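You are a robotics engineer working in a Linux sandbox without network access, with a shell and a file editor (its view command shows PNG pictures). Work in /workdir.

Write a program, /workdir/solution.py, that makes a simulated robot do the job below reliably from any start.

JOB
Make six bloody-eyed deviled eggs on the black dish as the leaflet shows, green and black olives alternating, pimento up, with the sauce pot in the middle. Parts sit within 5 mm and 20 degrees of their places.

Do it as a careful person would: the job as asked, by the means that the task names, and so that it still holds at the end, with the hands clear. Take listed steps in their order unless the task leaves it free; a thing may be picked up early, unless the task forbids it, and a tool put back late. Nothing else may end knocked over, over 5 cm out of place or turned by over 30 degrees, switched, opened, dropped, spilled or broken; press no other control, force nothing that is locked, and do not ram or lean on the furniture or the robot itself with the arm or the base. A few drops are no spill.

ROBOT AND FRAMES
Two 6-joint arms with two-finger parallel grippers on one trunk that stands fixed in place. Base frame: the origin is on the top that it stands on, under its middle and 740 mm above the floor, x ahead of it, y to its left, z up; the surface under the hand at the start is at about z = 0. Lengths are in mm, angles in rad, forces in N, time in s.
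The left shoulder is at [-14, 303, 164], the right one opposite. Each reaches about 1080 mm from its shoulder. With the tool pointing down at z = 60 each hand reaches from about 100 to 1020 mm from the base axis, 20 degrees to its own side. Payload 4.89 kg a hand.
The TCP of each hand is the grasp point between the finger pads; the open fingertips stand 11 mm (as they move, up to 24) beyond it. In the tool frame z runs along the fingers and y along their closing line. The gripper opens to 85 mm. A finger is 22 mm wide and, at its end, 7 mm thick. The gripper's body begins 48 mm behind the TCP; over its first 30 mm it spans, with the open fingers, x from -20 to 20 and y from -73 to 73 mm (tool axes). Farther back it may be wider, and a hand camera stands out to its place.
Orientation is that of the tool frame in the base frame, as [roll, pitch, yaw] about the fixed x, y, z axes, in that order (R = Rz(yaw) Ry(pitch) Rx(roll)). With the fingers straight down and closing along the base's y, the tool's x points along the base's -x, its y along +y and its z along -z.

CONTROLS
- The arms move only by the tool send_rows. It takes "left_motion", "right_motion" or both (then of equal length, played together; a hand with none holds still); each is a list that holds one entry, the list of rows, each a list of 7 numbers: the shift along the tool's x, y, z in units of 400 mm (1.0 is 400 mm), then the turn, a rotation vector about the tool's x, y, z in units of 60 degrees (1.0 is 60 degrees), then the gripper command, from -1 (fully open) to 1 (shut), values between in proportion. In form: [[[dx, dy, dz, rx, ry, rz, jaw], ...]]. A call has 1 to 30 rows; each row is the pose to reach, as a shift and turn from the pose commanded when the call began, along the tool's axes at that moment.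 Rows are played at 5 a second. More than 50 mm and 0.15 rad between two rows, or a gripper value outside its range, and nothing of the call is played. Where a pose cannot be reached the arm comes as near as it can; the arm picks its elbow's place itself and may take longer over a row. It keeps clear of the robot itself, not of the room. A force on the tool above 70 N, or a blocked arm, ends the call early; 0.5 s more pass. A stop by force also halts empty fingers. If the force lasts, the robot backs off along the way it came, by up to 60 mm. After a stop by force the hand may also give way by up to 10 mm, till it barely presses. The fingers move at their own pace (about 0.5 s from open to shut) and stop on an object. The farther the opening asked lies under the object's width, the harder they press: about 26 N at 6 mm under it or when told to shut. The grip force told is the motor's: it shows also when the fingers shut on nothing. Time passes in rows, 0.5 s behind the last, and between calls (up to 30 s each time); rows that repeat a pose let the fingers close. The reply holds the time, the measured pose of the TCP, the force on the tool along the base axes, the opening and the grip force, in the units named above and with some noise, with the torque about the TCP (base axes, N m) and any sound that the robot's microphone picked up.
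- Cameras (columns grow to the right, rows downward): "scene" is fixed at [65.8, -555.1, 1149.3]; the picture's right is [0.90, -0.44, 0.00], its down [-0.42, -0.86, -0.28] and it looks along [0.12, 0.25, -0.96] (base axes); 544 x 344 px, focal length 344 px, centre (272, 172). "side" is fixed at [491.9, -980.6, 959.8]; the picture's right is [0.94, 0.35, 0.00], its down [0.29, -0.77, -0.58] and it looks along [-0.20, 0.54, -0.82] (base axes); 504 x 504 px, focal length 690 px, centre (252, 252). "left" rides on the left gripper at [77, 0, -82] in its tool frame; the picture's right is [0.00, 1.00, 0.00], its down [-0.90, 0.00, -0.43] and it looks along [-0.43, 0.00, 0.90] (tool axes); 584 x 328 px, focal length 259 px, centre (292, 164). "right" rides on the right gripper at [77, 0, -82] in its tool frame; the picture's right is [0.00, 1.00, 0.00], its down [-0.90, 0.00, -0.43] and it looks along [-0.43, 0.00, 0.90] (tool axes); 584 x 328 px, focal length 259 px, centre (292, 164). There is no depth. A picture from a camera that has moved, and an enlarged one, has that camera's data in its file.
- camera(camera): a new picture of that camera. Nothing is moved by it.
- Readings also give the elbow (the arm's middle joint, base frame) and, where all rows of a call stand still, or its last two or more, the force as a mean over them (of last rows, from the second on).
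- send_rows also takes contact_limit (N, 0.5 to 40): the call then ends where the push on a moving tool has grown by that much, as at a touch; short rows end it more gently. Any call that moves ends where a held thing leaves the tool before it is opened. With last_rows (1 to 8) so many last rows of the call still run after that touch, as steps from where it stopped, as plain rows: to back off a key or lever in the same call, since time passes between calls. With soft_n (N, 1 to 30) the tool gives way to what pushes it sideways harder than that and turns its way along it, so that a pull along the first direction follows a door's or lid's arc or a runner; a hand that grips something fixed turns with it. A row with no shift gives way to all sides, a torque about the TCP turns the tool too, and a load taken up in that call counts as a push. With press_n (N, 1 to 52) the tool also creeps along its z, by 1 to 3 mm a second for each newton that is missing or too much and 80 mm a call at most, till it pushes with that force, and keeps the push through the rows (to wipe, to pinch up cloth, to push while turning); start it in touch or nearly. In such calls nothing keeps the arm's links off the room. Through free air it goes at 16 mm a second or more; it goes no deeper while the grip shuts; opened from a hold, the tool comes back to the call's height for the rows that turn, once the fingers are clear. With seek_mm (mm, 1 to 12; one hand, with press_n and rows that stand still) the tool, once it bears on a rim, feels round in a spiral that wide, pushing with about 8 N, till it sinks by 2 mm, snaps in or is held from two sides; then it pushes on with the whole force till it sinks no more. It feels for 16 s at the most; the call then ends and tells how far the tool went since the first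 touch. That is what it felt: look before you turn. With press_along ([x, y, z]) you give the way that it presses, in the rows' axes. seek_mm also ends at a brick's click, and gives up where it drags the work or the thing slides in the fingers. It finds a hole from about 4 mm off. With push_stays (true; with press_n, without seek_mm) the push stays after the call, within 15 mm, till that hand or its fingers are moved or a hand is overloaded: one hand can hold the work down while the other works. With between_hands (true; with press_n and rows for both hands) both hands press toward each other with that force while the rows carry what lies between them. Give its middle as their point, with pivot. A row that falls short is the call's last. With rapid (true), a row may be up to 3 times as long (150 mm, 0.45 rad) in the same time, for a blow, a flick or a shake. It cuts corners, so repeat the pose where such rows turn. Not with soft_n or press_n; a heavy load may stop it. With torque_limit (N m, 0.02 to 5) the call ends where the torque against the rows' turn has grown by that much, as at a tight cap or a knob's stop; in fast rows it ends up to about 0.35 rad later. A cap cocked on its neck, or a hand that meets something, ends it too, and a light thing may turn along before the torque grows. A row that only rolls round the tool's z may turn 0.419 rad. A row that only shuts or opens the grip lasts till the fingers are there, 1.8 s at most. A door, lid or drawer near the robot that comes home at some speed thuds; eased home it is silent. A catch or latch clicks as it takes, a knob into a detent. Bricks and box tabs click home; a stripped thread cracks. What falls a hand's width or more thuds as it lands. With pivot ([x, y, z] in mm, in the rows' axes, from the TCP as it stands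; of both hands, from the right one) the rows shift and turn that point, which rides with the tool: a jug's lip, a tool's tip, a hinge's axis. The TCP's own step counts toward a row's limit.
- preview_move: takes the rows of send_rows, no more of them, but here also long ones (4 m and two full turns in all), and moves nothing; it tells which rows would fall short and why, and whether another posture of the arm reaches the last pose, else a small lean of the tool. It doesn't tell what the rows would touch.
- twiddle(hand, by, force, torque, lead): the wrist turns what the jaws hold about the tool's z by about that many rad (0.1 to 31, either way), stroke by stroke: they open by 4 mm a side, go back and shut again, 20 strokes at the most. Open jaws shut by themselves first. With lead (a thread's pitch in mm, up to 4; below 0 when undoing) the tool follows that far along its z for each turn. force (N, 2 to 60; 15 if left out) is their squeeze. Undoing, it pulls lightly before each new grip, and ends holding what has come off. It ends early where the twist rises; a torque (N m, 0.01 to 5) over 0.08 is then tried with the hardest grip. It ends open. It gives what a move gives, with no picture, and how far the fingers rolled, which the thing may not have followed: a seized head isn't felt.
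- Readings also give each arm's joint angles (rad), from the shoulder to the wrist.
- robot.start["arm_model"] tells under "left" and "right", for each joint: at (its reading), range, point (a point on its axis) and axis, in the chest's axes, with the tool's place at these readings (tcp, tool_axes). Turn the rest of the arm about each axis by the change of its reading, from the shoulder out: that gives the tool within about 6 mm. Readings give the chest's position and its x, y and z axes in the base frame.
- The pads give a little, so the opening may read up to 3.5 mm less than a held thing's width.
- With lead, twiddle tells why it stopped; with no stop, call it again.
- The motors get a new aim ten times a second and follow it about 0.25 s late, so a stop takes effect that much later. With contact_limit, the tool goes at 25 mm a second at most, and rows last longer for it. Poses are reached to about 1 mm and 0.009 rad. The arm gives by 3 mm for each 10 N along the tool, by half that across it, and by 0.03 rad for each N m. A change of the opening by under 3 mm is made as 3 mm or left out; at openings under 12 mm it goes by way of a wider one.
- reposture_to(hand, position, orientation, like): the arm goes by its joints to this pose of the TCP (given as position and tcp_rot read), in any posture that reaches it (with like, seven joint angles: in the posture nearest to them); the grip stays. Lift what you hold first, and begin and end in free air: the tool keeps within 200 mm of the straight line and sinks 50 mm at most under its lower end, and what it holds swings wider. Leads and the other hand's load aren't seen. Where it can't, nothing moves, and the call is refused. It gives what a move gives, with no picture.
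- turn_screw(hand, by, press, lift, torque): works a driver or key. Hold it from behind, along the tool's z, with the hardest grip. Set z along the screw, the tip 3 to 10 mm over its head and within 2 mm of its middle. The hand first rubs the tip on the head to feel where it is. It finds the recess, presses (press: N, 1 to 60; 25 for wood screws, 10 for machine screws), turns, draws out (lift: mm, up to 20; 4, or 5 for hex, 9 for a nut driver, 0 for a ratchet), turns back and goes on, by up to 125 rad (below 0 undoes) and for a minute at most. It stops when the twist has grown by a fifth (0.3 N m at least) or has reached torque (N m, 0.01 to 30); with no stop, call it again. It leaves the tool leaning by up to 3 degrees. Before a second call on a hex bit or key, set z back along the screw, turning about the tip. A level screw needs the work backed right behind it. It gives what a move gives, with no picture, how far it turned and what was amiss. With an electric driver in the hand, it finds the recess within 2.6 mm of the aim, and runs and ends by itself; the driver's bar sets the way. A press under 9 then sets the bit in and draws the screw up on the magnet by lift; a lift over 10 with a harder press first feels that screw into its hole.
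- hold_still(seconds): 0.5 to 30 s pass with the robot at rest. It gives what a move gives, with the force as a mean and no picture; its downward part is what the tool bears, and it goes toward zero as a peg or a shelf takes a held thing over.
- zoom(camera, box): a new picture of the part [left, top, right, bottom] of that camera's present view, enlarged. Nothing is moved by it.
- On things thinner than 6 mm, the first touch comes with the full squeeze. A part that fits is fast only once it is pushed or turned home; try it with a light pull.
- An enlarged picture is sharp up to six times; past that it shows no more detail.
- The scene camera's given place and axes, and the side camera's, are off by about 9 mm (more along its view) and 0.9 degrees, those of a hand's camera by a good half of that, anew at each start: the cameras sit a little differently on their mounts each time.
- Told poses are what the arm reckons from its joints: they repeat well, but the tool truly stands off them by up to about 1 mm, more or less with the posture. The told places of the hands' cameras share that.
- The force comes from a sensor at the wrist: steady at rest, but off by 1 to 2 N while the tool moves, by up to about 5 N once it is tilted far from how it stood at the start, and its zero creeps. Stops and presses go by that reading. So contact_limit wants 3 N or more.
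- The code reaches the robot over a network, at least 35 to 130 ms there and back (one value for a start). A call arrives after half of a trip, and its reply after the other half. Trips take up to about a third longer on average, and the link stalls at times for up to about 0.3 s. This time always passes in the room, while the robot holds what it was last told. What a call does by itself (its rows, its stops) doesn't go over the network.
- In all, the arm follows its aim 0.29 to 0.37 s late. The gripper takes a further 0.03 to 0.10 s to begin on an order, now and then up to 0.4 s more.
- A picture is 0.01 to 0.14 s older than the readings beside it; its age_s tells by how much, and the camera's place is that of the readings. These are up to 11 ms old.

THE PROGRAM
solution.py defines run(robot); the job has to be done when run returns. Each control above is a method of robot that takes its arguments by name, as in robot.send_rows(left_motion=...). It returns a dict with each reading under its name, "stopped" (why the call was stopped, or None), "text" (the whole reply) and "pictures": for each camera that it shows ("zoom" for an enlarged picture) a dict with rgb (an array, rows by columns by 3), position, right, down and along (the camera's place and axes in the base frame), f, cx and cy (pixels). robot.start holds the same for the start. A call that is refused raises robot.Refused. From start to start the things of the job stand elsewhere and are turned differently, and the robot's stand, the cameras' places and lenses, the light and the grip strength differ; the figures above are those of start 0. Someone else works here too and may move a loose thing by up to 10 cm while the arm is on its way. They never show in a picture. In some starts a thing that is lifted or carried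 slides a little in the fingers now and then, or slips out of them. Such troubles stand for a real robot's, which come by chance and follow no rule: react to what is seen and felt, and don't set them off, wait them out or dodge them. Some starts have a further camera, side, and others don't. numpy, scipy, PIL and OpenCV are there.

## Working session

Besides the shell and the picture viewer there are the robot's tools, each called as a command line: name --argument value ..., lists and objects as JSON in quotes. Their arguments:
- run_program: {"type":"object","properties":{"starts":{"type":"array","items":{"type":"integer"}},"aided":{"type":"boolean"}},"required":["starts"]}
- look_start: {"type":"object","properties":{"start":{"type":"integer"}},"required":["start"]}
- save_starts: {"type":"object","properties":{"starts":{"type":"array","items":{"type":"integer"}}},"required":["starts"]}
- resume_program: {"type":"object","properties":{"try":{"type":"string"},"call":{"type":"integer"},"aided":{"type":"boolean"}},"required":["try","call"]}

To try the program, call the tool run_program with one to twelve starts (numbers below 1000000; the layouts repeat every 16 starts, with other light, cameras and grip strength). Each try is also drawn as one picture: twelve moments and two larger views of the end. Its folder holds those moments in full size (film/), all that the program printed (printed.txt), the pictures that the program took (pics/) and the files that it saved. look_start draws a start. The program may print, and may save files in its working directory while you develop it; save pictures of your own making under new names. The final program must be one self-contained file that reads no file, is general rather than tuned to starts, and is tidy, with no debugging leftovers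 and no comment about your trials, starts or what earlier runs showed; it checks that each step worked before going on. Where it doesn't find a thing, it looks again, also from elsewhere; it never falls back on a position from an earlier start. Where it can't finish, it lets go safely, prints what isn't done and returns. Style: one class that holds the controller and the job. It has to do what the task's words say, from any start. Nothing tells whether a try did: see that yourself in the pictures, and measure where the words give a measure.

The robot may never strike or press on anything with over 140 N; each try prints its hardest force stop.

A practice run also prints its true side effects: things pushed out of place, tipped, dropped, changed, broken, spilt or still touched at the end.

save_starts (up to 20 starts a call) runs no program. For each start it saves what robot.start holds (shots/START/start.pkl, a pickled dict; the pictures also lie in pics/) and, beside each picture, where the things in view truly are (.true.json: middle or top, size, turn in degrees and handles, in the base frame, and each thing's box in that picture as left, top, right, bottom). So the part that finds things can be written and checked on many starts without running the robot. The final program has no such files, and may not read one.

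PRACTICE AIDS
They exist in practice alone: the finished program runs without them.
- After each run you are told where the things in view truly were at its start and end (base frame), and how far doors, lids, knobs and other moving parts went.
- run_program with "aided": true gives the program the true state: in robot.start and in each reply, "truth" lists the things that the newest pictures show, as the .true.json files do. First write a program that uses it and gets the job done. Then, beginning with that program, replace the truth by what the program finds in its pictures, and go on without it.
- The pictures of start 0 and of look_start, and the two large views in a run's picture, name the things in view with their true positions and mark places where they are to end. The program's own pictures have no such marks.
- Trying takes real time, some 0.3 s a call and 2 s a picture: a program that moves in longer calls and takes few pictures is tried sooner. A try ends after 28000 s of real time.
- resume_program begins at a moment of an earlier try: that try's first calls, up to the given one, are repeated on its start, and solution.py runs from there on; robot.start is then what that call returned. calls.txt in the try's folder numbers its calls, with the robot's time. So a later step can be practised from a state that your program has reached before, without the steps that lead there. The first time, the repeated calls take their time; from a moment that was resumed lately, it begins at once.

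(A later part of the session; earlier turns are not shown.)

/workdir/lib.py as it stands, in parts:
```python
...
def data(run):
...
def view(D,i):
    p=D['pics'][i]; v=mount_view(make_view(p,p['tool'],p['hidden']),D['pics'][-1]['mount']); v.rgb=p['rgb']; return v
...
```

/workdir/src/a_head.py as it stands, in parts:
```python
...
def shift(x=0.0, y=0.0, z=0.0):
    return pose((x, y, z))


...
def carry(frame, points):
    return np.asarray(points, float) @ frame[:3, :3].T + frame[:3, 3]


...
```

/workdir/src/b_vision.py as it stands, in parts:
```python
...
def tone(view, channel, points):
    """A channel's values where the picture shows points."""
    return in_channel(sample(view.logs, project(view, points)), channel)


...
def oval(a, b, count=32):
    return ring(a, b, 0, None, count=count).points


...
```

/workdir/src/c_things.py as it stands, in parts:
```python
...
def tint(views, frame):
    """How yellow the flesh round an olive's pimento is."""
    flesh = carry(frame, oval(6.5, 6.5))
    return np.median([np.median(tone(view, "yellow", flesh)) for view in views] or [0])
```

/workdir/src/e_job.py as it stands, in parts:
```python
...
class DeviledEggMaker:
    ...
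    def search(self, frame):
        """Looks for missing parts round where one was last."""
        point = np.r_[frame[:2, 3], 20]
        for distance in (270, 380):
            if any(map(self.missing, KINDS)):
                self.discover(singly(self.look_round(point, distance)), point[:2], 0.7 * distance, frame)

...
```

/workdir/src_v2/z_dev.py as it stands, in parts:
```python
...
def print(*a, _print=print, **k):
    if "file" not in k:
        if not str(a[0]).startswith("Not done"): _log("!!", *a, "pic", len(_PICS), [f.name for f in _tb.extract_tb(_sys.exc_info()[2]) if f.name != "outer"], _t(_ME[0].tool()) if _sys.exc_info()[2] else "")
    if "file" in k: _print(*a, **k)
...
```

```bash
cd /workdir && cat src/e_job.py; cat src/z_dev.py src/y_tip.py
```

```text
# ---------------------------------------------------------------------------- the job

HOVER = 45
MOST_SETBACKS, MOST_SURVEYS = 24, 6
TABLE_MIDDLE, TABLE_RADIUS = np.array([330.0, -250.0]), 650

# From where the table is surveyed: the TCP, the yaw and the lean.
STATIONS = ([((500, y, 470), 0, 0) for y in (-620, -290, 40)]
            + [((490, y, 340), 0, 0.25) for y in (140, -130, -400, -670)]
            + [(SHOULDER + (360 * np.cos(a), 360 * np.sin(a), 156), a, 0.5)
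               for a in np.radians((-75, -35, 5, 45, 83))]
            + [((250, 150, 330), 0.7, 0.25)])

# From where the camera is calibrated: distance, yaw from the bearing, lean and the aim's side.
CALIBRATION = [(260, 0, 0.7, 0), (240, -1.2, 0.5, 0.4), (330, -2.2, -0.1, -0.4), (240, 0, 0.3, 0.6),
               (240, 0, 0.3, -0.6), (200, 0, 0.5, 0), (250, 1.2, 0.5, -0.4), (330, 2.2, -0.1, 0.4)]


def leaflet():
    """The places on the dish, in the order in which they are filled: one list for each step."""
    def places(kind, colour, supports):
        return [SimpleNamespace(kind=kind, colour=colour, below=below, part=None,
                                frame=below.frame @ shift(z=kind.rise)) for below in supports]

    hollows = [SimpleNamespace(frame=frame, part=None) for frame in WELLS + [pose()]]
    eggs = places(EGG, "", hollows[:6])
    yolks = places(YOLK, "", eggs)
    return [eggs, yolks, places(OLIVE, "green", yolks[::2]), places(OLIVE, "black", yolks[1::2]),
            places(POT, "", hollows[6:])]


class DeviledEggMaker:
    """Surveys the table, then puts the parts on the dish one by one.

    A step that does not go as planned raises RuntimeError; the job then looks again and goes on.
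    """

    def __init__(self, robot):
        self.robot = robot
        self.reading = robot.start
        self.opening = WIDE_OPEN
        first = make_view(robot.start["pictures"]["right"], self.tool(), [])
        self.camera = inverse(first.tool) @ first.told
        self.focal, self.frame_size = first.f, np.array(first.size)
        self.mount = pose()
        self.cloud = np.zeros((0, 3))
        self.wall = 650
        self.surveys = 0
        self.dish = None
        self.steps = leaflet()
        self.places = [place for step in self.steps for place in step]
        self.loose = []
        self.clearings = []
        self.mirages = []
        self.held = None
        self.last_seen = None
        self.failed_poses = []

    # ------------------------------------------------------------------------ what is known

    def tool(self, hand="right"):
        return pose(self.reading[hand + "_position"],
                    Rotation.from_euler("xyz", self.reading[hand + "_tcp_rot"]).as_matrix())

    def parts(self):
        return self.loose + [place.part for place in self.places if place.part]

    def missing(self, kind):
        """How many parts of a kind are not accounted for."""
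        known = self.parts() + [self.held] * bool(self.held)
        return sum(place.kind is kind for place in self.places) - sum(part.kind is kind for part in known)

    def strike(self, part):
        """Takes a part off the list of loose ones."""
        self.loose = [other for other in self.loose if other is not part]

    def obstacles(self, *left_out):
        points = [MAST_FOOT, self.cloud]
        points += [carry(part.pose, part.kind.body) for part in self.parts()
                   if not any(part is other for other in left_out)]
        if self.dish is not None:
            points += [carry(self.dish, oval(r, r, r)) for r in range(DISH_RADIUS, 0, -12)]
        return cKDTree(np.vstack(points))

    def boxes(self):
        """The hand as it is now, with what it holds."""
        if not self.held:
            return hand_boxes(self.opening)
        points = carry(self.held.hold, self.held.kind.body)
        return np.vstack([hand_boxes(self.opening), [(points.min(axis=0), points.max(axis=0))]])

    def distrust(self, tool):
        """How much a pose is like those at which something has gone wrong."""
        return sum(ramp(gap(tool, other), 50, 0) * ramp(angle_between(tool, other), 0.7, 0)
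                   for other in self.failed_poses)

    def is_free(self, tool, obstacles):
        return self.distrust(tool) < 0.2 and clearance(tool, self.boxes(), obstacles, self.wall) > 15

    def sits(self, place, frame):
        """Whether a part at a pose is well within what its place allows.

        An olive's lean shows best by how far its pimento stands off the middle of the yolk.
        """
        error = inverse(self.dish @ place.frame) @ frame
        if place.kind is OLIVE:
            straight = gap(frame, place.below.part.pose) < 3 and slant(error) < 0.5
        else:
            straight = np.hypot(slant(error), np.sin(heading(error)) * (place.kind is EGG)) < 0.22
        return straight and np.linalg.norm(error[:3, 3]) < 4

    # ------------------------------------------------------------------------ moving

    def fail_at(self, tool, reason):
        self.failed_poses.append(tool)
        raise RuntimeError(reason)

    def play(self, path, hand="right", **options):
        """Plays poses as rows, till they end or are stopped."""
        jaw = 1 - 2 * float(self.opening) / WIDE_OPEN
        for first in range(0, len(path), 20):
            back = inverse(self.tool(hand))
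            rows = [(untwist(back @ row) / ROW_UNITS).tolist() + [jaw] for row in path[first:first + 20]]
            self.reading = self.robot.send_rows(**{hand + "_motion": [rows]}, **options)
            if self.held and self.reading["right_grasp_force"] < 0.7:
                self.lose_hold()
            if self.reading["stopped"]:
                return

    def follow(self, path):
        goal = path[-1]
        self.play(path + [goal])
        if np.linalg.norm((goal - self.tool())[:3, 3]) > 4 or angle_between(goal, self.tool()) > 0.04:
            self.fail_at(goal, f"the hand did not arrive ({self.reading['stopped']})")

    def move(self, goal, step=25):
        self.follow(sweep(self.tool(), goal, step))

    def rise(self, height):
        self.play(sweep(self.tool(), shift(z=height) @ self.tool(), 25))

    def lower(self, goal, step):
        """Goes to goal, but stops at a touch; gives how far short it stopped."""
        self.play(sweep(self.tool(), goal, step), contact_limit=3.5)
        return np.linalg.norm((goal - self.tool())[:3, 3])

    def set_opening(self, opening):
        self.opening = min(opening, WIDE_OPEN)
        self.play([self.tool()] * 3)

    def route(self, goal):
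        """The first way to goal that keeps well clear of everything; None if there is none."""
        start, boxes, obstacles = self.tool(), self.boxes(), self.obstacles()
        ends = [(end[:3, 3], clearance(end, boxes, obstacles, self.wall)) for end in (start, goal)]

        def lack(row):
            wanted = min(18, *(room - 2 + 0.1 * np.linalg.norm(row[:3, 3] - end) for end, room in ends))
            return wanted - clearance(row, boxes, obstacles, self.wall)

        best = (np.inf, None)
        for way in detours(start, goal):
            path = []
            for here, there in zip(way, way[1:]):
                if not np.allclose(here, there):
                    path += sweep(here, there, 30 if self.held else 40) + [there]
            best = min(best, (max(map(lack, path or [goal])), path[:-1] or [goal]), key=lambda entry: entry[0])
            if best[0] <= 0:
                break
        return best[1] if best[0] <= 10 else None

    def travel(self, goal):
        self.follow(self.route(goal) or self.fail_at(goal, "there is no clear way"))

    def make_room(self):
        """Lifts both hands and takes the left one out of the way."""
        left = self.tool("left")
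        stops = [left[:3, 3], (left[0, 3] - 30, left[1, 3], max(left[2, 3], 380)), LEFT_PARKING]
        path = []
        for here, there in zip(stops, stops[1:]):
            count = int(np.linalg.norm(np.subtract(there, here)) / 40) + 2
            path += [pose(point, left[:3, :3]) for point in np.linspace(here, there, count)]
        self.play(path, "left")
        if gap(self.tool("left"), path[-1]) > 50:
            raise RuntimeError("the left hand is in the way")
        self.rise(max(380 - self.tool()[2, 3], 0))

    # ------------------------------------------------------------------------ looking

    def picture(self, point=None, span=None, past_load=True):
        """The right camera's view, or as much of it as shows span mm round a point."""
        tool = self.tool()
        hidden = list(corners(hand_boxes(self.reading["right_opening"])[:3]))
        if self.held and past_load:
            hidden.append(carry(self.held.hold, self.held.kind.body))
        if point is None:
            picture = self.robot.camera(camera="right")["pictures"]["right"]
        else:
            x, y, depth = carry(inverse(tool @ self.camera @ self.mount), point)
            size = self.frame_size * np.clip(span * self.focal / depth / self.frame_size[1], 0.25, 1)
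            corner = (self.frame_size - size) / 2 + np.array([x, y]) * self.focal / depth
            corner = np.clip(corner, 0, self.frame_size - size)
            box = np.round(np.r_[corner, corner + size]).astype(int).tolist()
            picture = self.robot.zoom(camera="right", box=box)["pictures"]["zoom"]
        return mount_view(make_view(picture, tool, hidden), self.mount)

    def aimed(self, point, distance, yaw, lean, side=0.0):
        """The tool pose from which the camera sees a point clear of the fingers."""
        camera = downward(bearing(point) + yaw, lean) @ self.camera
        ray = camera[:3, :3] @ unit(np.array([side, -0.15, 1]))
        return pose(point - distance * ray, camera[:3, :3]) @ inverse(self.camera)

    def stereo_pair(self, tool, baseline, obstacles):
        """Two pictures from either side of a pose; None if there is no room for that."""
        left, right = tool @ shift(y=-baseline / 2), tool @ shift(y=baseline / 2)
        if not (self.is_free(left, obstacles) and self.is_free(right, obstacles)):
            return None
        backwards = gap(self.tool(), right) < gap(self.tool(), left)
        path = self.route(right if backwards else left)
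        if not path:
            return None
        self.follow(path)
        first = self.picture()
        self.move(left if backwards else right)
        return (self.picture(), first) if backwards else (first, self.picture())

    def look_round(self, point, distance):
        """Stereo pairs of a point from two different sides, with nothing in the way."""
        obstacles, pairs, options = self.obstacles(), [], []
        for further, *aim in itertools.product(
                (1, 1.3, 1.7), (0, -0.6, 0.6, -1.3, 1.3, -2.1), (0, 0.2, 0.45, 0.7), (0, -0.3, 0.3)):
            tool = self.aimed(point, further * distance, *aim)
            eye = (tool @ self.camera)[:3, 3]
            room = obstacles.query(np.linspace(point, eye, 12)[4:], distance_upper_bound=30)[0].min()
            options.append((3 * further * distance + 20 * max(30 - room, 0), tool, unit(eye - point)))
        while options and len(pairs) < 2:
            now, pair = self.tool(), None
            options.sort(key=lambda option: option[0] + 0.2 * gap(now, option[1])
                         + 100 * angle_between(now, option[1]))
            while options and not pair:
                _, tool, side = options.pop(0)
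                pair = self.stereo_pair(tool, 0.17 * distance, obstacles)
            if pair:
                pairs.append(pair)
                options = [option for option in options if option[2] @ side < 0.92]
        if not pairs:
            raise RuntimeError("there is no room to look")
        return pairs

    def survey(self):
        """Takes a stereo pair at each station, keeping clear of what the earlier ones showed.

        Each further survey is made from a little elsewhere.
        """
        offset = min(self.surveys, 1) * carry(turn(z=2.4 * self.surveys), (45, 0, 15))
        self.surveys += 1
        self.set_opening(WIDE_OPEN)
        pairs = []
        for position, yaw, lean in STATIONS:
            obstacles = self.obstacles()
            for rise in (0, 80, 160):
                tool = pose(position + offset + rise * UP) @ downward(yaw, lean)
                pair = self.stereo_pair(tool, 50, obstacles)
                if pair:
                    pairs.append(pair)
                    self.cloud = np.vstack([self.cloud, columns([standing_points(pair)])])
                    break
        return pairs

    def map_obstacles(self, pairs, middle, reach):
        """Adds what the pairs show near middle, apart from dish and parts, to the obstacles."""
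        new = columns([standing_points(pair) for pair in pairs])
        self.cloud = np.vstack([self.cloud, new[np.linalg.norm(new[:, :2] - middle, axis=1) < reach]])
        self.clear_cloud(self.dish, DISH_RADIUS + 6, np.inf)
        self.clear_cloud(pose(), 88, np.inf)
        for part in self.parts():
            self.note(part)

    def clear_cloud(self, frame, reach, top):
        beside = np.linalg.norm(self.cloud[:, :2] - frame[:2, 3], axis=1) > reach
        self.cloud = self.cloud[beside | (self.cloud[:, 2] > top)]

    def note(self, part):
        """Takes a part out of the unknown obstacles; the room reaches at least to behind it."""
        self.clear_cloud(part.pose, part.kind.size[0] / 2 + 9, part.pose[2, 3] + 40)
        self.wall = max(self.wall, part.pose[0, 3] + 85)

    def calibrate(self, views):
        """Finds how the camera sits on its mount, from how yolks and olives look from all sides."""
        things = [(kind, frame) for kind in (YOLK, OLIVE) for _, frame
                  in self.identify(views, kind, True, TABLE_MIDDLE, TABLE_RADIUS)[:6]]
        if len(things) < 4:
            raise RuntimeError("the tray is not to be seen")
        middle = np.median([frame[:3, 3] for _, frame in things], axis=0)
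        obstacles, close = self.obstacles(), []
        for aim in CALIBRATION:
            tool = self.aimed(middle, *aim)
            path = self.is_free(tool, obstacles) and self.route(tool)
            if path:
                self.follow(path)
                close.append(self.picture(middle, 200))
        for _ in range(2):
            sightings = []
            for (number, (kind, frame)), view in itertools.product(enumerate(things), close + views[::2]):
                spots = spot(view, kind.patterns[0], kind.size[2] + 4, frame[:2, 3], 18)
                if spots:
                    start = max(spots, key=lambda entry: entry[0])[1]
                    found, agreed = fit([view], kind.outlines, start, (5, 5, 3, 1e-3, 1e-3, 1e-3))
                    if agreed > 0.5:
                        sightings.append((view, number, project(view, found[:3, 3])))
            if len(sightings) < 25:
                raise RuntimeError("too little is seen to calibrate the camera")
< truncated lines 314-556 >
...{kind.name}")
        self.squeeze(kind, grip.width)
        self.strike(part)
        part.hold, part.width = inverse(self.tool()) @ part.pose, grip.width
        part.hold[1, 3] = 0
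        self.held = part
        if slant(part.pose) < 0.05 and gap(part.pose, self.dish) > DISH_RADIUS:
            self.clearings.append(part.pose[:3, 3] - kind.size[2] * UP)
        self.move(shift(z=HOVER) @ self.tool(), 15)

    def squeeze(self, kind, width):
        """Shuts the fingers no harder than it takes to hold soft food."""
        opening = width - kind.squeeze
        for _ in range(5):
            self.set_opening(opening)
            force = self.reading["right_grasp_force"]
            if force > 3.2:
                return
            opening -= min((4.8 - force) / 4, 0.9)
            self.set_opening(width + 4)
        raise RuntimeError(f"the fingers found no {kind.name}")

    def check_hold(self):
        """Measures how the part lies between the fingers, along which it may have slid or tipped."""
        part, tool = self.held, self.tool()
        view = self.picture(carry(tool, part.hold[:3, 3]), part.kind.size[0] + 30, past_load=False)
        slides = sorted(itertools.product((0, -4, 4), (0, 4, 8), (0, -0.3, 0.3)), key=np.count_nonzero)
        starts = [tool @ pose(part.hold[:3, 3] + (x, 0, z)) @ turn(y=tip) @ pose(rotation=part.hold[:3, :3])
                  for x, z, tip in slides]
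        frame, agreed = best_fit([view], part.kind.outlines, starts, (2, 2, 2, 0.1, 0.1, 0.1), 0.8)
        if agreed > 0.5:
            part.hold = inverse(tool) @ frame

    def check_seat(self, place):
        """The pose that the held part is to have in its place; None if the hand had to go and look."""
        view, support = self.picture(), place.below.part
        if not self.track_dish([view]):
            return None
        seat = self.dish @ place.frame
        if support:
            outlines = support.kind.outlines
            frame, agreed = fit([view], outlines, support.pose, (2, 2, 0.3, 0.02, 0.02, 0.05))
            if agreed > 0.5:
                support.pose, support.seat = frame, inverse(self.dish) @ frame
            elif not support.doubted:
                support.doubted = True
                self.verify(place.below)
                return None
            seat[:2, 3] = support.pose[:2, 3]
        return seat

    def set_down(self, place):
        part = self.held
        for _ in range(4):
            seat, obstacles = self.dish @ place.frame, self.obstacles(place.below.part)
            burden, angle = self.best_setting(part.kind, seat, inverse(part.hold), part.width, obstacles)
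            if burden == np.inf:
                break
            self.travel(self.before(seat @ turn(z=angle) @ inverse(part.hold)))
            self.check_hold()
            seat = self.check_seat(place)
            if seat is not None:
                tool = seat @ turn(z=angle) @ inverse(part.hold)
                self.move(shift(z=30) @ tool)
                if self.sink(tool) < 3:
                    return self.release()
                self.rise(HOVER)
        raise RuntimeError(f"the {part.kind.name} cannot be brought to its place")

    def stand_up(self):
        """Turns the held part towards upright and sets it down where another part has stood.

        If that leaves it lying, there should be room to take it from the other side next.
        """
        part, obstacles, best = self.held, self.obstacles(), (np.inf, None)
        setting = righting(part, self.opening)
        for spot in self.clearings:
            if obstacles.query(spot + 10 * UP)[0] > part.kind.size[0] / 2 + 12:
                tools = [pose(spot) @ turn(z=k * np.pi / 10) @ setting for k in range(20)]
                costs = np.array([self.burden(tool, part.width + 8, obstacles) for tool in tools])
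                costs += np.roll(costs, 10).clip(0, 4) * (slant(setting @ part.hold) > 0.4)
                costs += gap(tools[0], part.pose) / 500
                best = min(best, (costs.min(), tools[costs.argmin()]), key=lambda entry: entry[0])
        if best[0] == np.inf:
            raise RuntimeError(f"there is no room to stand the {part.kind.name} up")
        self.put_down(best[1])

    def put_down(self, tool):
        self.travel(shift(z=HOVER) @ tool)
        self.sink(tool)
        self.release()

    def sink(self, tool):
        self.move(shift(z=13) @ tool)
        return self.lower(shift(z=0.3) @ tool, 1.6)

    def release(self):
        part, self.held = self.held, None
        part.pose = part.anchor = self.tool() @ part.hold
        part.doubted = False
        self.loose.append(part)
        self.set_opening(part.width + 8)
        self.rise(70)

    def confirm(self, place, part):
        """Books a part as done if it sits in its place; if not, it stays loose."""
        kind = part.kind
        view = self.picture(part.pose[:3, 3], kind.size[0] + 40)
        frame, agreed = fit([view], kind.outlines, part.pose, (3, 3, 1, 0.1, 0.1, 0.1))
        if agreed > 0.72 and self.sits(place, frame):
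            part.pose = frame
        else:
            self.examine(part)
        self.book(place, part)

    def fill(self, place):
        part = self.choose(place)
        if part is None:
            self.take_stock()
            raise RuntimeError(f"no {place.kind.name} was at hand")
        views = self.examine(part)
        self.pick(part, self.plan_grip(part, place), views)
        if needs_righting(part):
            self.stand_up()
        else:
            self.set_down(place)
            self.confirm(place, part)

    def inspect(self):
        """Looks the finished dish over: olives that sit right bear out what is under them."""
        views = singly(self.look_round(self.dish[:3, 3] + 20 * UP, 220))
        self.track_dish(views)
        for place in self.places:
            if place.kind is OLIVE or place.kind is POT:
                frame, agreed = measure(views, place.kind, place.part.pose, 0.6)
                if agreed < 0.6 or not self.sits(place, frame):
                    self.verify(place)

    def recover(self):
        """Puts back what the hand holds, lifts it, and looks for what has gone astray."""
        if self.held:
            self.put_down(self.held.pose @ inverse(self.held.hold))
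        elif self.tool()[2, 3] < 75:
            self.set_opening(self.opening + 8)
            self.rise(60)
        if self.last_seen is not None:
            frame, self.last_seen = self.last_seen, None
            self.search(frame)

    def withdraw(self):
        """Sets down what the hand still holds right where it is, and lifts the hand clear."""
        if self.held:
            drop = (self.tool() @ self.held.hold)[2, 3] - self.held.kind.size[2]
            self.lower(shift(z=-drop) @ self.tool(), 4)
            self.release()
        self.rise(max(250 - self.tool()[2, 3], 0))

    def make(self):
        for setbacks in range(MOST_SETBACKS):
            if self.surveys > MOST_SURVEYS:
                break
            try:
                if setbacks:
                    self.recover()
                if self.dish is None:
                    self.make_room()
                    self.take_stock()
                while self.next_place():
                    self.fill(self.next_place())
                self.inspect()
                break
            except (RuntimeError, self.robot.Refused) as trouble:
                print("Setback:", trouble)
        with contextlib.suppress(RuntimeError, self.robot.Refused):
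            self.withdraw()
        for place in self.places:
            if not place.part:
                print("Not done: a place lacks its", f"{place.colour} {place.kind.name}".strip())


def run(robot):
    DeviledEggMaker(robot).make()


# ---- development logging (not part of the final program)
import sys as _sys, time as _time, pickle as _pickle, traceback as _tb
np.set_printoptions(precision=2, suppress=True, linewidth=220)
_LOG = open("log.txt", "w"); _PICS = []; _PF = open("pics.pkl", "wb"); _ME = []
def _log(*a): print("[%5.1f]" % (_ME[0].reading["time"] if _ME else 0), *a, file=_LOG, flush=True)
def _p(T): return "(%.1f %.1f %.1f | yaw %.0f tilt %.1f)" % (*T[:3, 3], np.degrees(heading(T)), np.degrees(slant(T)))
def _t(T): return "(%.1f %.1f %.1f | yaw %.0f tilt %.0f)" % (*T[:3, 3], np.degrees(np.arctan2(-T[0, 1], T[1, 1])), 180 - np.degrees(slant(T)))
def _truth(kind, T):
    L = [t for t in (_ME[0].truth or []) if kind.name.split()[-1] in t["name"]]
    if not L: return ""
    c = carry(T, [0, 0, -kind.size[2] / 2]); t = min(L, key=lambda t: np.linalg.norm(c - t["centre"]))
    d = c - t["centre"]
    return "  TRUE err %s yaw %s tilt %s %s" % (np.round(d, 1), t["yaw"], t["tilt"], t["name"][:5]) if np.linalg.norm(d) < 25 else "  TRUE ?"
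def _wrap(name, after=None, before=None):
    inner = getattr(DeviledEggMaker, name, None)
    if inner is None: return
    def outer(self, *a, **k):
        if before: before(self, *a, **k)
        r = inner(self, *a, **k)
        if after: after(self, r, *a, **k)
        return r
    setattr(DeviledEggMaker, name, outer)
_fit, _FITS = fit, []
def fit(*a, **k):
    r = _fit(*a, **k); _FITS.append(r); del _FITS[:-30]; return r
_measure = measure
def measure(*a, **k):
    r = _measure(*a, **k); _FITS.append(r); return r
_solve = solve_mount
def solve_mount(s, p):
    r = _solve(s, p); _log("mount", len(s), untwist(r[0]) * [1, 1, 1, 57.3, 57.3, 57.3], "miss %.2f" % r[1]); return r
_make_view = make_view
def make_view(picture, tool, hidden):
    if _ME:
        _PICS.append(0); _pickle.dump(dict(picture, tool=tool, hidden=hidden, time=_ME[0].reading["time"], mount=_ME[0].mount, by=[f.name for f in _tb.extract_stack() if f.name not in ("outer", "picture", "make_view", "stereo_pair", "look_round")][-2:]), _PF); _PF.flush()
    return _make_view(picture, tool, hidden)
def print(*a, _print=print, **k):
    if "file" not in k:
        if not str(a[0]).startswith("Not done"): _log("!!", *a, "pic", len(_PICS), [f.name for f in _tb.extract_tb(_sys.exc_info()[2]) if f.name != "outer"], _t(_ME[0].tool()) if _sys.exc_info()[2] else "")
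    if "file" in k: _print(*a, **k)
def _after_play(s, r, path, *a, **k):
    s.truth = s.reading.get("truth") or s.truth
    if s.reading["stopped"] and not k: _log("  stopped:", s.reading["stopped"], _t(s.tool()))
    for line in s.reading["text"].splitlines():
        if any(w in line for w in ("sound", "heard", "thud", "click", "slid", "out of reach")): _log("  text:", line)
_wrap("play", _after_play)
def _parts(s, *a, **k):
    for p in s.loose: _log("   loose", p.kind.name, p.colour, _p(p.pose), "%.2f" % getattr(p, "tint", 0), _truth(p.kind, p.pose))
_wrap("take_stock", lambda s, r, *a, **k: (_parts(s), _log("cloud", len(s.cloud), "wall", s.wall, "cpu %.0f" % _time.process_time())))
_wrap("search", lambda s, r, *a, **k: _log("searched", _t(a[0]), "missing", [s.missing(k) for k in (EGG, YOLK, OLIVE, POT)], "last", [(p.kind.name, p.colour, _p(p.pose)) for p in s.loose[-1:]], "pic", len(_PICS)))
_wrap("find_dish", lambda s, r, *a, **k: _log("dish", _p(s.dish), "%.2f" % _FITS[-1][1], [(t["centre"], t["yaw"]) for t in s.truth or [] if "dish" in t["name"]]))
_wrap("examine", lambda s, r, p: _log("examine", p.kind.name, p.colour, _p(_FITS[-1][0]), "%.2f" % _FITS[-1][1], _truth(p.kind, p.pose), "pic", len(_PICS)))
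_wrap("lose_sight", None, lambda s, p, *a: _log("  lose_sight", _p(_FITS[-1][0]), "%.2f" % _FITS[-1][1], _truth(p.kind, p.pose), "pic", len(_PICS)))
_wrap("lose_hold", None, lambda s: _log("  lose_hold", _t(s.tool()), s.reading["stopped"], s.reading["right_opening"], s.reading["right_grasp_force"]))
_wrap("pick", None, lambda s, p, g, *a: _log("  grip", _t(p.pose @ g.tool), "w %.1f cost %.2f" % (g.width, g.cost), np.degrees(g.family[0]).round(), g.family[1]))
_wrap("lower", lambda s, r, *a, **k: _log("  lower short %.1f" % r, "STOP" if s.reading["stopped"] else "", _t(s.tool()), s.reading["right_opening"], s.reading["right_grasp_force"]) if s.reading["stopped"] or s.held else None)
_wrap("set_opening", lambda s, r, o: _log("    jaw %.1f" % o, s.reading["right_opening"], s.reading["right_grasp_force"]) if 0.7 < s.reading["right_grasp_force"] <= 3.2 else None)
_wrap("squeeze", lambda s, r, *a, **k: _log("  squeeze %.1f" % s.opening, s.reading["right_opening"], s.reading["right_grasp_force"], "last fit %.2f" % _FITS[-1][1]))
def _before_hold(s): s._h = s.held.hold.copy()
_wrap("check_hold", lambda s, r: _log("  hold %.2f" % _FITS[-1][1], untwist(pose(rotation=s._h[:3, :3]) @ inverse(s._h) @ inverse(s.tool()) @ _FITS[-1][0] @ pose(rotation=s._h[:3, :3].T)) * [1, 1, 1, 57.3, 57.3, 57.3], _truth(s.held.kind, s.tool() @ s.held.hold), "pic", len(_PICS)), _before_hold)
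_wrap("check_seat", lambda s, r, pl: _log("  seat", r is not None and _p(r), ["%.2f" % f[1] for f in _FITS[-2:]], "dish", _p(s.dish)))
_wrap("confirm", lambda s, r, pl, p: _log("  DONE %.2f" % _FITS[-1][1], _p(inverse(pl.frame) @ p.seat), _truth(p.kind, p.pose), "pic", len(_PICS)))
_bf = best_fit
def best_fit(*a, **k):
    r = _bf(*a, **k); _FITS.append(r); return r
_wrap("inspect", lambda s, r: _log("INSPECTED", ["%.2f" % a for a in _MEAS[-7:]], "pic", len(_PICS)))
_MEAS = []
_m2 = measure
def measure(*a, **k):
    r = _m2(*a, **k); _MEAS.append(r[1]); return r
def run(robot):
    job = DeviledEggMaker(robot); job.truth = robot.start.get("truth"); _ME.append(job)
    try: job.make()
    except Exception: _tb.print_exc(file=_LOG); _LOG.flush(); raise
    finally:
        _sys.stdout.write("placed %d setbacks %d\n" % (sum(bool(p.part) for p in job.places), open("log.txt").read().count("!!")))
        import resource; _log("END cpu %.0f" % _time.process_time(), "rss", resource.getrusage(0).ru_maxrss // 1024)
        _pickle.dump(dict(cloud=job.cloud, dish=job.dish), open("data.pkl", "wb"))


_COUNT = {}
_pick = DeviledEggMaker.pick
def _pick2(self, part, grip, views):
    _pick(self, part, grip, views)
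    if has_fallen(part.pose): return
    n = _COUNT[part.kind.name] = _COUNT.get(part.kind.name, 0) + 1
    if n not in {"yolk": (2, 6), "olive": (1, 3, 6), "sauce pot": (1, 2), "egg half": ()}[part.kind.name]: return
    tool = self.tool(); c = (tool @ part.hold)[:3, 3]; obstacles = self.obstacles()
    for angle, up, yaw, sign in itertools.product((1.35, 1.15), (0, 20), (0, 0.8, -0.8, 1.6, -1.6, 2.4, -2.4), (1, -1)):
        goal = pose(c + up * UP) @ turn(z=yaw) @ turn(*(sign * angle * tool[:3, 1])) @ pose(-c) @ tool
        if clearance(goal, self.boxes(), obstacles, self.wall) > 12 and posture(shift(z=60) @ goal) and self.route(goal):
            self.travel(goal)
            self.held = None
            self.set_opening(grip.width + 11)
            self.held = part
            _log("SABOTAGE", part.kind.name, angle, up)
            self.lose_hold()
DeviledEggMaker.pick = _pick2
_wrap("stand_up", lambda s, r: _log("STOOD", _p(s.loose[-1].pose), "pic", len(_PICS)))
```

```bash
cd /workdir && sed -n 310,560p src/e_job.py
```

```text
                    if agreed > 0.5:
                        sightings.append((view, number, project(view, found[:3, 3])))
            if len(sightings) < 25:
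                raise RuntimeError("too little is seen to calibrate the camera")
            self.mount, miss = solve_mount(sightings, [frame[:3, 3] for _, frame in things])
            for view in close + views:
                mount_view(view, self.mount)
        if miss > 0.6:
            raise RuntimeError("the camera's calibration is unsure")
        return close

    def is_taken(self, kind, frame):
        """Whether a part at a pose would be a known one again, or would stick in another."""
        for part in self.parts():
            x, y, z = carry(inverse(part.pose), middle_of(kind, frame))
            length, width, height = part.kind.size
            margin = 0.6 * kind.size[2]
            top = height if part.kind is kind else 0
            if np.hypot(x / (length + margin), y / (width + margin)) < 0.5 and -height - 5 < z < top:
                return True
        return False

    def candidates(self, views, kind, patterns, middle, reach):
        """The free places where one of the patterns shows, plainest first: [(contrast, pose)]."""
        height, found = kind.size[2], []
        for pattern in patterns:
            for _, frame in sight(views, pattern, height + 3, middle, reach):
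                levels = [contrast(view, pattern, frame) for view in views]
                level = np.median([value for value in levels if value is not None] or [0])
                on_dish = self.dish is not None and gap(frame, self.dish) < DISH_RADIUS
                frame[2, 3] = np.clip(frame[2, 3], height + 7 * on_dish, height + (42 if on_dish else 9))
                if level > 0.8 * pattern.least and not self.is_taken(kind, frame):
                    found.append((level, frame))
        found.sort(key=lambda entry: -entry[0])
        return [entry for k, entry in enumerate(found)
                if all(gap(entry[1], other) > 0.5 * height for _, other in found[:k])][:14]

    def identify(self, views, kind, plain, middle, reach):
        """Measures the candidates for a kind, all or the plain ones; likeliest first: [(agreement, pose)]."""
        ranked = []
        for level, frame in self.candidates(views, kind, kind.patterns[:1 if plain else None], middle, reach):
            frame, agreed = measure(nearest(views, frame[:3, 3], 5), kind, frame, 0 if plain else 0.8)
            agreed -= 0.15 * any(gap(frame, other) < 15 for other in self.mirages)
            if not (plain and has_fallen(frame)):
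                ranked.append((agreed + 0.7 * plain * level, agreed, frame))
        return [entry[1:] for entry in sorted(ranked, key=lambda entry: -entry[0])]

    def discover(self, views, middle, reach, anchor=None):
        """Adds the missing parts that the pictures show. anchor: where to go on if they prove false."""
        for kind, plain in itertools.product(KINDS, (True, False)):
            for agreed, frame in self.identify(views, kind, plain, middle, reach) if self.missing(kind) else []:
                if agreed > kind.least and self.missing(kind) and not self.is_taken(kind, frame):
                    self.loose.append(SimpleNamespace(
                        kind=kind, pose=frame, anchor=frame if anchor is None else anchor, colour="",
                        tint=tint(nearest(views, frame[:3, 3], 8), frame)))
                    self.note(self.loose[-1])
        self.sort_olives()

    def sort_olives(self):
        """Tells the loose olives' colours: by their rank if all are accounted for, else each by itself."""
        olives = sorted((part for part in self.loose if part.kind is OLIVE), key=lambda part: -part.tint)
        new = [part for part in olives if not part.colour]
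        greens = 3 - sum(part.colour == "green" for part in self.parts() + [self.held] * bool(self.held))
        for rank, part in enumerate(new):
            is_green = part.tint > 0.52 if self.missing(OLIVE) else rank < greens
            part.colour = "green" if is_green else "black"

    def dish_outlines(self):
        """What is to be seen of the dish and the egg halves in it."""
        outlines = DISH_RIM + ([] if self.steps[-1][0].part else DISH_MIDDLE)
        for place in self.steps[0]:
            outlines = outlines + (moved(EGG_RIM, place.part.seat) if place.part
                                   else moved(WELL, place.below.frame))
        return outlines

    def set_dish(self, frame):
        self.dish = levelled(frame)
        for place in self.places:
            if place.part:
                place.part.pose = self.dish @ place.part.seat

    def find_dish(self, views, middle, reach):
        """Finds the dish in pictures, then measures it from close by."""
        outlines, slack = self.dish_outlines(), (8, 8, 1, 1e-3, 1e-3, 0.1)
        former = 0 if self.dish is None else heading(self.dish)
        for _, frame in sight(views, DISH_PATTERN, DISH_TOP, middle, reach)[:3]:
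            frame = shift(*frame[:2, 3], DISH_TOP)
            frame, _ = fit(nearest(views, frame[:3, 3], 5), DISH_RIM, frame, slack, (16, 12, 8, 5, 3, 2))
            close = singly(self.look_round(frame[:3, 3], 270))
            frame, _ = fit(close, DISH_RIM, frame, slack, (8, 5, 3, 2))
            turned = [pose(frame[:3, 3]) @ turn(z=former + yaw) for yaw in np.radians(np.arange(-30, 30, 2))]
            frame = max(turned, key=lambda frame: agreement(trace_all(close, outlines[2:], frame, 2)))
            frame, agreed = fit(close, outlines, frame, slack)
            if agreed > 0.5:
                return self.set_dish(frame)
        raise RuntimeError("the dish is not to be seen")

    def track_dish(self, views):
        """Measures the dish anew; if it is not where it was, looks for it and gives False."""
        frame, agreed = fit(views, self.dish_outlines(), self.dish, (3, 3, 0.1, 1e-3, 1e-3, 0.05))
        if agreed > 0.4:
            self.set_dish(frame)
        else:
            self.find_dish(singly(self.look_round(self.dish[:3, 3], 380)), self.dish[:2, 3], 200)
        return agreed > 0.4

    def take_stock(self):
        """Finds the dish, the loose parts and the obstacles all over the table."""
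        pairs = self.survey()
        views = singly(pairs)
        if self.dish is None:
            views = views + self.calibrate(views)
        self.find_dish(views, TABLE_MIDDLE, TABLE_RADIUS)
        self.discover(views, TABLE_MIDDLE, TABLE_RADIUS)
        self.cloud = self.cloud[:0]
        self.map_obstacles(pairs, TABLE_MIDDLE, TABLE_RADIUS + 150)

    def search(self, frame):
        """Looks for missing parts round where one was last."""
        point = np.r_[frame[:2, 3], 20]
        for distance in (270, 380):
            if any(map(self.missing, KINDS)):
                self.discover(singly(self.look_round(point, distance)), point[:2], 0.7 * distance, frame)

    def examine(self, part):
        """Measures a loose part from close by, and what stands round it; gives the pictures."""
        pairs = self.look_round(part.pose[:3, 3], 170)
        frame, agreed = measure(singly(pairs), part.kind, part.pose, 0.85)
        if agreed < 0.58:
            self.mirages.append(part.pose)
            self.lose_sight(part)
        part.pose = part.anchor = frame
        self.map_obstacles(pairs, frame[:2, 3], 100)
        return singly(pairs)

    def verify(self, place):
        """Looks closely at the top part of a place; it is loose again unless it sits right."""
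        part, place.part = place.part, None
        self.loose.append(part)
        self.examine(part)
        self.book(place, part)

    def book(self, place, part):
        if not self.sits(place, part.pose):
            raise RuntimeError(f"the {part.kind.name} does not sit right")
        self.strike(part)
        part.seat, place.part = inverse(self.dish) @ part.pose, part

    def lose_sight(self, part, reason="is not where it was"):
        """Forgets a part, so that it is looked for anew."""
        self.strike(part)
        self.last_seen = part.anchor
        raise RuntimeError(f"the {part.kind.name} {reason}")

    def lose_hold(self):
        part, self.held = self.held, None
        self.last_seen = self.tool()
        raise RuntimeError(f"the {part.kind.name} slipped out")

    # ------------------------------------------------------------------------ planning

    def burden(self, tool, opening, obstacles):
        """How awkward it is to work at a pose; infinite where it is not possible."""
        arm = posture(tool)
        if arm is None or posture(shift(z=HOVER + 5) @ tool) is None:
            return np.inf
        room = clearance(tool, hand_boxes(opening), obstacles, self.wall, working=True)
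        if room < 2.5:
            return np.inf
        return (0.12 * abs(arm.roll + 0.4) + 2 * ramp(room, 12, 2) ** 2 + 0.5 * ramp(arm.spare, 6, 0)
                + 3 * self.distrust(tool))

    def best_setting(self, kind, seat, held_by, width, obstacles):
        """How best to turn a part on its seat, with the tool at held_by: the burden and the angle."""
        angles = (0, np.pi) if kind is EGG else np.radians(np.arange(0, 360, 15))
        return min((self.burden(seat @ turn(z=angle) @ held_by, width + 8, obstacles), angle)
                   for angle in angles)

    def best_grip(self, part, place):
        """The grip that suits both taking a part and setting it in a place: its cost and itself."""
        here, there = self.obstacles(part), self.obstacles(part, place.below.part)
        seat, settings, best, fallen = self.dish @ place.frame, {}, (np.inf, None), needs_righting(part)
        ways = fallen_grips(part.kind, part.pose) if fallen else grips(part.kind)
        for grip in sorted(ways, key=lambda grip: grip.cost):
            if grip.cost >= best[0]:
                break
            if not fallen and grip.family not in settings:
                settings[grip.family], _ = self.best_setting(part.kind, seat, grip.tool, grip.width, there)
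            cost = grip.cost + settings.get(grip.family, 0)
            if cost < best[0]:
                cost += self.burden(part.pose @ grip.tool, grip.width + 11, here)
                best = min(best, (cost, grip), key=lambda entry: entry[0])
        return best

    def plan_grip(self, part, place):
        """The best grip; failing that, one that feels its way through the doubtful points near the part."""
        for reach, top in ((0, 0), (60, 30), (45, 100)):
            self.clear_cloud(part.pose, reach, top)
            _, grip = self.best_grip(part, place)
            if grip:
                return grip
        return self.lose_sight(part, "cannot be gripped")

    def choose(self, place):
        """The loose part for a place: one that lies on the dish, else a handy one near the arm."""
        fitting = [part for part in self.loose if part.kind is place.kind and part.colour == place.colour]
        fitting.sort(key=lambda part: radius(part.pose))
        stray = [part for part in fitting if gap(part.pose, self.dish) < DISH_RADIUS]
        if stray or len(fitting) < 2:
            return (stray + fitting + [None])[0]
        if place.kind is EGG:
            return min(fitting, key=lambda part: self.best_grip(part, place)[0])
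        return next((part for part in fitting if self.best_grip(part, place)[1]), fitting[0])

    def next_place(self):
        """The empty place of the earliest step that is nearest to the arm."""
        for step in self.steps:
            empty = [place for place in step if not place.part]
            if empty:
                return min(empty, key=lambda place: radius(self.dish @ place.frame))
        return None

    def before(self, tool):
        """A pose over a working pose, from which the camera sees past the held part."""
        obstacles, behind = self.obstacles(), unit(tool[:3, 0] * (1, 1, 0))
        for back, rise in ((32, HOVER), (32, 70), (15, 70), (15, 110), (0, 110)):
            over = pose(rise * UP - back * behind) @ tool
            if self.is_free(over, obstacles):
                return over
        return shift(z=HOVER) @ tool

    # ------------------------------------------------------------------------ handling

    def pick(self, part, grip, views):
        kind, outlines = part.kind, part.kind.outlines
        self.opening = grip.width + 11
        tool = part.pose @ grip.tool
        away = unit(UP - tool[:3, 1] * tool[2, 1])
        self.travel(pose(HOVER * away) @ tool)
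        view = self.picture(part.pose[:3, 3], kind.size[0] + 30)
        frame, _ = fit(views + [view], outlines, part.pose, (2, 2, 2, 1e-3, 1e-3, 0.1), (2, 1.2, 1))
        if agreement(trace_all([view], outlines, frame, 1.5)) < 0.4:
            self.lose_sight(part)
        part.pose, tool = frame, frame @ grip.tool
        self.move(pose((kind.depth + 7) * away) @ tool)
        if self.lower(tool, 3.5) > 3:
            self.fail_at(tool, f"the fingers met something at the {kind.name}")
        self.squeeze(kind, grip.width)
        self.strike(part)
        part.hold, part.width = inverse(self.tool()) @ part.pose, grip.width
        part.hold[1, 3] = 0
```

```bash
cd /workdir && cat lib.py t_c.py sub.py show.sh; ls runs; ls runs/024* ; cat t_col.py
```

```text
import glob,pickle,time,sys
for f in sorted(glob.glob('/workdir/src/[a-e]_*.py')): exec(compile(open(f).read(),f,'exec'))
from dev import mosaic
np.set_printoptions(precision=2,suppress=True,linewidth=200)
def data(run):
    import os
    f=f'/workdir/runs/{run}/data.pkl'; D=pickle.load(open(f,'rb')) if os.path.exists(f) else {}
    if 'pics' not in D:
        D['pics']=[]; f=open(f'/workdir/runs/{run}/pics.pkl','rb')
        try:
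            while 1: D['pics'].append(pickle.load(f))
        except Exception: pass
    return D
def tile(v,T,lines=(),mm=30,size=260,gain=1):
    u=project(v,T[:3,3]); r=mm*v.f/np.linalg.norm(v.camera[:3,3]-T[:3,3]); k=size/(2*r)
    M=np.array([[k,0,size/2-k*u[0]],[0,k,size/2-k*u[1]]])
    im=cv2.warpAffine(np.clip(v.rgb*float(gain),0,255).astype(np.uint8),M,(size,size),flags=cv2.INTER_CUBIC)
    for l in lines:
        for q in project(v,carry(T,l.points)): cv2.circle(im,tuple(np.round(M@np.r_[q,1]).astype(int)),1,(0,255,255),-1)
    return im
def view(D,i):
    p=D['pics'][i]; v=mount_view(make_view(p,p['tool'],p['hidden']),D['pics'][-1]['mount']); v.rgb=p['rgb']; return v
def P(T): return "(%.1f %.1f %.1f | yaw %.1f tilt %.1f)" % (*T[:3, 3], np.degrees(heading(T)), np.degrees(slant(T)))
def heightmap(cloud):
    H=np.full((200,280),0.); i=((cloud[:,0]+150)/5).round().astype(int); j=((cloud[:,1]+950)/5).round().astype(int); ok=(i>=0)&(i<200)&(j>=0)&(j<280)
    np.maximum.at(H,(i[ok],j[ok]),cloud[ok,2])
    im=cv2.applyColorMap((np.sqrt(np.clip(H,0,400)/400)*255).astype(np.uint8),cv2.COLORMAP_TURBO)[...,::-1].copy(); im[H<=0]=0
    im[10::20,::2]=60; im[::2,10::20]=60
    return cv2.resize(im,None,fx=2,fy=2,interpolation=0)[::-1,::-1]
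def draw(v,lines,T,gain=1):
    im=np.clip(v.rgb*float(gain),0,255).astype(np.uint8)
    for l in lines:
        for u in project(v,carry(T,l.points)): cv2.circle(im,tuple(np.round(u*16).astype(int)),12,(0,255,255),-1,cv2.LINE_AA,4)
    return im
from lib import *
def job_of(run):
    D=pickle.load(open(f'runs/{run}/data.pkl','rb'))
    j=DeviledEggMaker.__new__(DeviledEggMaker); j.cloud=D['cloud']; j.dish=D['dish']; j.wall=650; j.steps=leaflet(); j.places=[p for s in j.steps for p in s]; j.loose=[]; j.held=None; j.failed_poses=[]; j.mirages=[]; j.clearings=[]; j.opening=85
    return j
if __name__=='__main__':
  for run,egg,well in (('018_start9',shift(79,-78.6,19.5)@turn(z=np.radians(93)),(296,-253)),('018_start2',shift(110.2,-18.9,19.2),(346,-141))):
    j=job_of(run)
    place=min(j.steps[0],key=lambda p:gap(j.dish@p.frame,shift(*well)))
    for p in j.steps[0]:
        if p is not place: p.part=SimpleNamespace(kind=EGG,pose=j.dish@p.frame,seat=p.frame)
    part=SimpleNamespace(kind=EGG,pose=egg); j.loose=[part]
    obs=j.obstacles(part); seat=j.dish@place.frame; print(run,P(seat))
    near=j.cloud[np.linalg.norm(j.cloud[:,:2]-egg[:2,3],axis=1)<150]; print(len(near), near[near[:,2]>near[:,2].max()-30][:3] if len(near) else '')
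    for g in grips(EGG):
        if g.family[1]==0 and round(np.degrees(g.family[2]))%90==0:
            t=egg@g.tool; a=posture(t); a2=posture(shift(z=50)@t)
            s=[j.burden(seat@turn(z=an)@g.tool,g.width+8,obs) for an in (0,np.pi)]
            print(' ang %.0f lean %.0f'%(np.degrees(g.family[2]),np.degrees(g.family[0])),'pick', a and round(a.spare), a2 and round(a2.spare), a and round(clearance(t,hand_boxes(g.width+11),obs,650,True),1),'set',np.array(s))
def sub(p,a,b):
    p='/workdir/src/'+{'a':'a_head','b':'b_vision','c':'c_things','d':'d_arm','e':'e_job','z':'z_dev'}[p]+'.py'
    s=open(p).read(); assert s.count(a)==1,(p,a,s.count(a)); open(p,'w').write(s.replace(a,b))
#!/bin/bash
# show.sh run: the lines round troubles
grep -E "${2:-!!|SABOT|STOOD|searched|lose_sight|tilt [5-9][0-9]\.|tilt 1[0-9][0-9]\.[0-9]\) [01]|INSPECTED|END|Trace|Error|STOP}" runs/$1/log.txt | sed "s/'make', //; s/Setback: //; s/\.0\b//g; s/| yaw/y/g" | cut -c1-${3:-170}
002_start11
003_start11
004_start11
005_start11
006_start1
007_start0
007_start1
007_start2
007_start3
007_start4
007_start5
007_start6
007_start7
008_start0
009_start0
010_start0
011_start0
012_start0
013_start0
013_start1
013_start10
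013_start12
013_start15
013_start2
013_start3
013_start4
013_start5
013_start6
013_start7
013_start9
014_start0
014_start1
014_start2
015_start1
015_start12
015_start3
015_start4
015_start7
015_start9
016_start1
016_start4
017_start1
018_start10
018_start12
018_start2
018_start3
018_start7
018_start9
019_start9
020_start4
021_start4
022_start0
022_start13
022_start2
022_start6
022_start7
022_start8
022_start9
023_start0
023_start7
024_start14
024_start6
runs/024_start14:
calls.txt
data.pkl
film
film.png
log.txt
pics
pics.pkl
printed.txt
solution.py

runs/024_start6:
calls.txt
data.pkl
film
film.png
log.txt
pics
pics.pkl
printed.txt
solution.py
from dev import *
cals=pickle.load(open('cals.pkl','rb'))
S={}
t=np.linspace(0,2*np.pi,24,endpoint=False)
for s in range(8):
    D=load('007_start%d'%s); d=D['pics']
    for k,p in d.items():
        L=np.log(cv2.GaussianBlur(p['rgb'].astype(np.float32),(0,0),.6)+10)
        for th in D['extra']:
            n=th['name']; c=np.r_[th['centre'][:2],th['foot_top_z'][1]]; y=np.radians(th['yaw'])
            rings={'dyed egg half':[('band',25.7,19.5),('face',19,15.5),('floor',4,4)],'yolk ball':[('top',11.5,11.5),('floor',4,4)],'green olive':[('pim',2,2),('ring',6.5,6.5)],'black olive':[('pim',2,2),('ring',6.5,6.5)],'deviled egg dish':[('top',100,100),('out',120,120)]}[n]
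            for nm,a,b in rings:
                X=c+np.c_[a*np.cos(t),b*np.sin(t),0*t]@Rot.from_euler('z',y).as_matrix().T
                uv=proj(p,cals[s],X)
                if uv.min()<3 or uv[:,0].max()>580 or uv[:,1].max()>(205 if k[0]=='s' else 280) or ((X-p['position'])@p['along']).min()<50: continue
                v=cv2.remap(L,(uv[None,:,0]-.5).astype(np.float32),(uv[None,:,1]-.5).astype(np.float32),cv2.INTER_LINEAR)[0]
                S.setdefault((n,nm,'far' if k[0]=='s' else 'near'),[]).append(np.median(np.c_[v[:,0]-v[:,1],v[:,1]-v[:,2],v.mean(1)],0))
for k,v in sorted(S.items()):
    v=np.array(v); print('%-18s %-6s %-5s'%k,len(v),'red',np.percentile(v[:,0],[0,5,50,95,100]),'yel',np.percentile(v[:,1],[0,5,50,95,100]),'lum',np.percentile(v[:,2],[0,50,100]))
```

```bash
cd /workdir && cat > t_tint.py <<'E'
from lib import *
import re,os
for run in sorted(os.listdir('runs')):
    if run[:3] not in ('015','018','019','020','021','022','023','024'): continue
    if not os.path.exists(f'runs/{run}/pics.pkl'): continue
    L=[l for l in open(f'runs/{run}/log.txt') if 'examine olive' in l]
    if not L: continue
    D=data(run); out=[]
    for l in L:
        m=re.search(r'examine olive (\w+) \((\S+) (\S+) (\S+) \| yaw (\S+) tilt (\S+)\) (\S+) (.*)pic (\d+)',l)
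        if not m: continue
        c,x,y,z,yaw,tilt,sc,tr,n=m.groups(); n=int(n)
        if float(tilt)>20: continue
        vs=[view(D,i) for i in range(n-4,n)]
        T=shift(float(x),float(y),float(z))
        fl=carry(T,oval(6.5,6.5)); 
        lt=np.median([np.median(tone(v,'light',fl)) for v in vs])
        out.append('%s %.2f/%.1f'%(tr.split()[-1][:1] if 'err' in tr else c[0].upper(),tint(vs,T),lt))
    print(run,' '.join(out))
E
python t_tint.py
```

```text
018_start10 g 1.13/4.5 g 1.09/4.5 g 0.99/4.5 b 0.23/3.9 b 0.23/4.0 B 0.23/3.9
018_start12 g 1.18/4.4 g 1.21/4.5 g 1.12/4.5 b 0.35/3.8 B 0.23/4.6
018_start3 g 1.13/4.6 g 1.07/4.6 g 1.18/4.6 g 1.03/4.3 b 0.22/4.0 b 0.20/4.3 B 0.20/3.9
022_start0 g 1.19/4.4 g 1.20/4.4 g 1.17/4.5 b 0.34/3.8 B 0.35/3.7 b 0.24/4.0
022_start13 g 1.24/4.5 g 1.18/4.6 g 1.26/4.4 b 0.43/3.7 b 0.26/4.0 B 0.36/3.7
022_start2 g 0.94/4.3 g 1.14/4.4 g 1.21/4.4 b 0.29/4.6 B 0.29/3.9
022_start6 g 1.27/4.4 g 1.03/4.6 g 1.07/4.7 B 0.33/4.4
022_start7 g 1.08/4.4 g 1.13/4.4 g 1.05/4.4 b 0.25/3.9 b 0.25/3.9 B 0.24/3.9
022_start8 g 1.00/4.4 g 1.02/4.6 g 1.03/4.6 b 0.22/4.0 b 0.27/4.0 B 0.25/4.0
022_start9 g 0.91/4.9 g 0.91/4.8 g 1.15/4.7 b 0.29/4.4 b 0.32/4.5 B 0.39/3.9
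023_start0 g 1.03/4.5 g 0.88/4.8 g 0.64/4.7 b 0.23/4.5 b 0.30/4.4 B 0.19/4.6
023_start7 g 0.90/4.7 g 0.81/4.6 g 0.92/4.6 b 0.21/4.3 B 0.19/4.4 b 0.31/4.2
024_start14 g 1.17/4.5 g 0.75/4.5 g 0.88/4.5 g 0.83/4.3 g 1.13/4.5 b 0.36/3.8 B 0.36/3.8 b 0.39/4.3 b 0.38/3.8
024_start6 g 0.87/4.8 g 0.97/4.7 g 1.01/4.7 g 0.88/4.7 g 1.06/4.6 b 0.46/3.7
```

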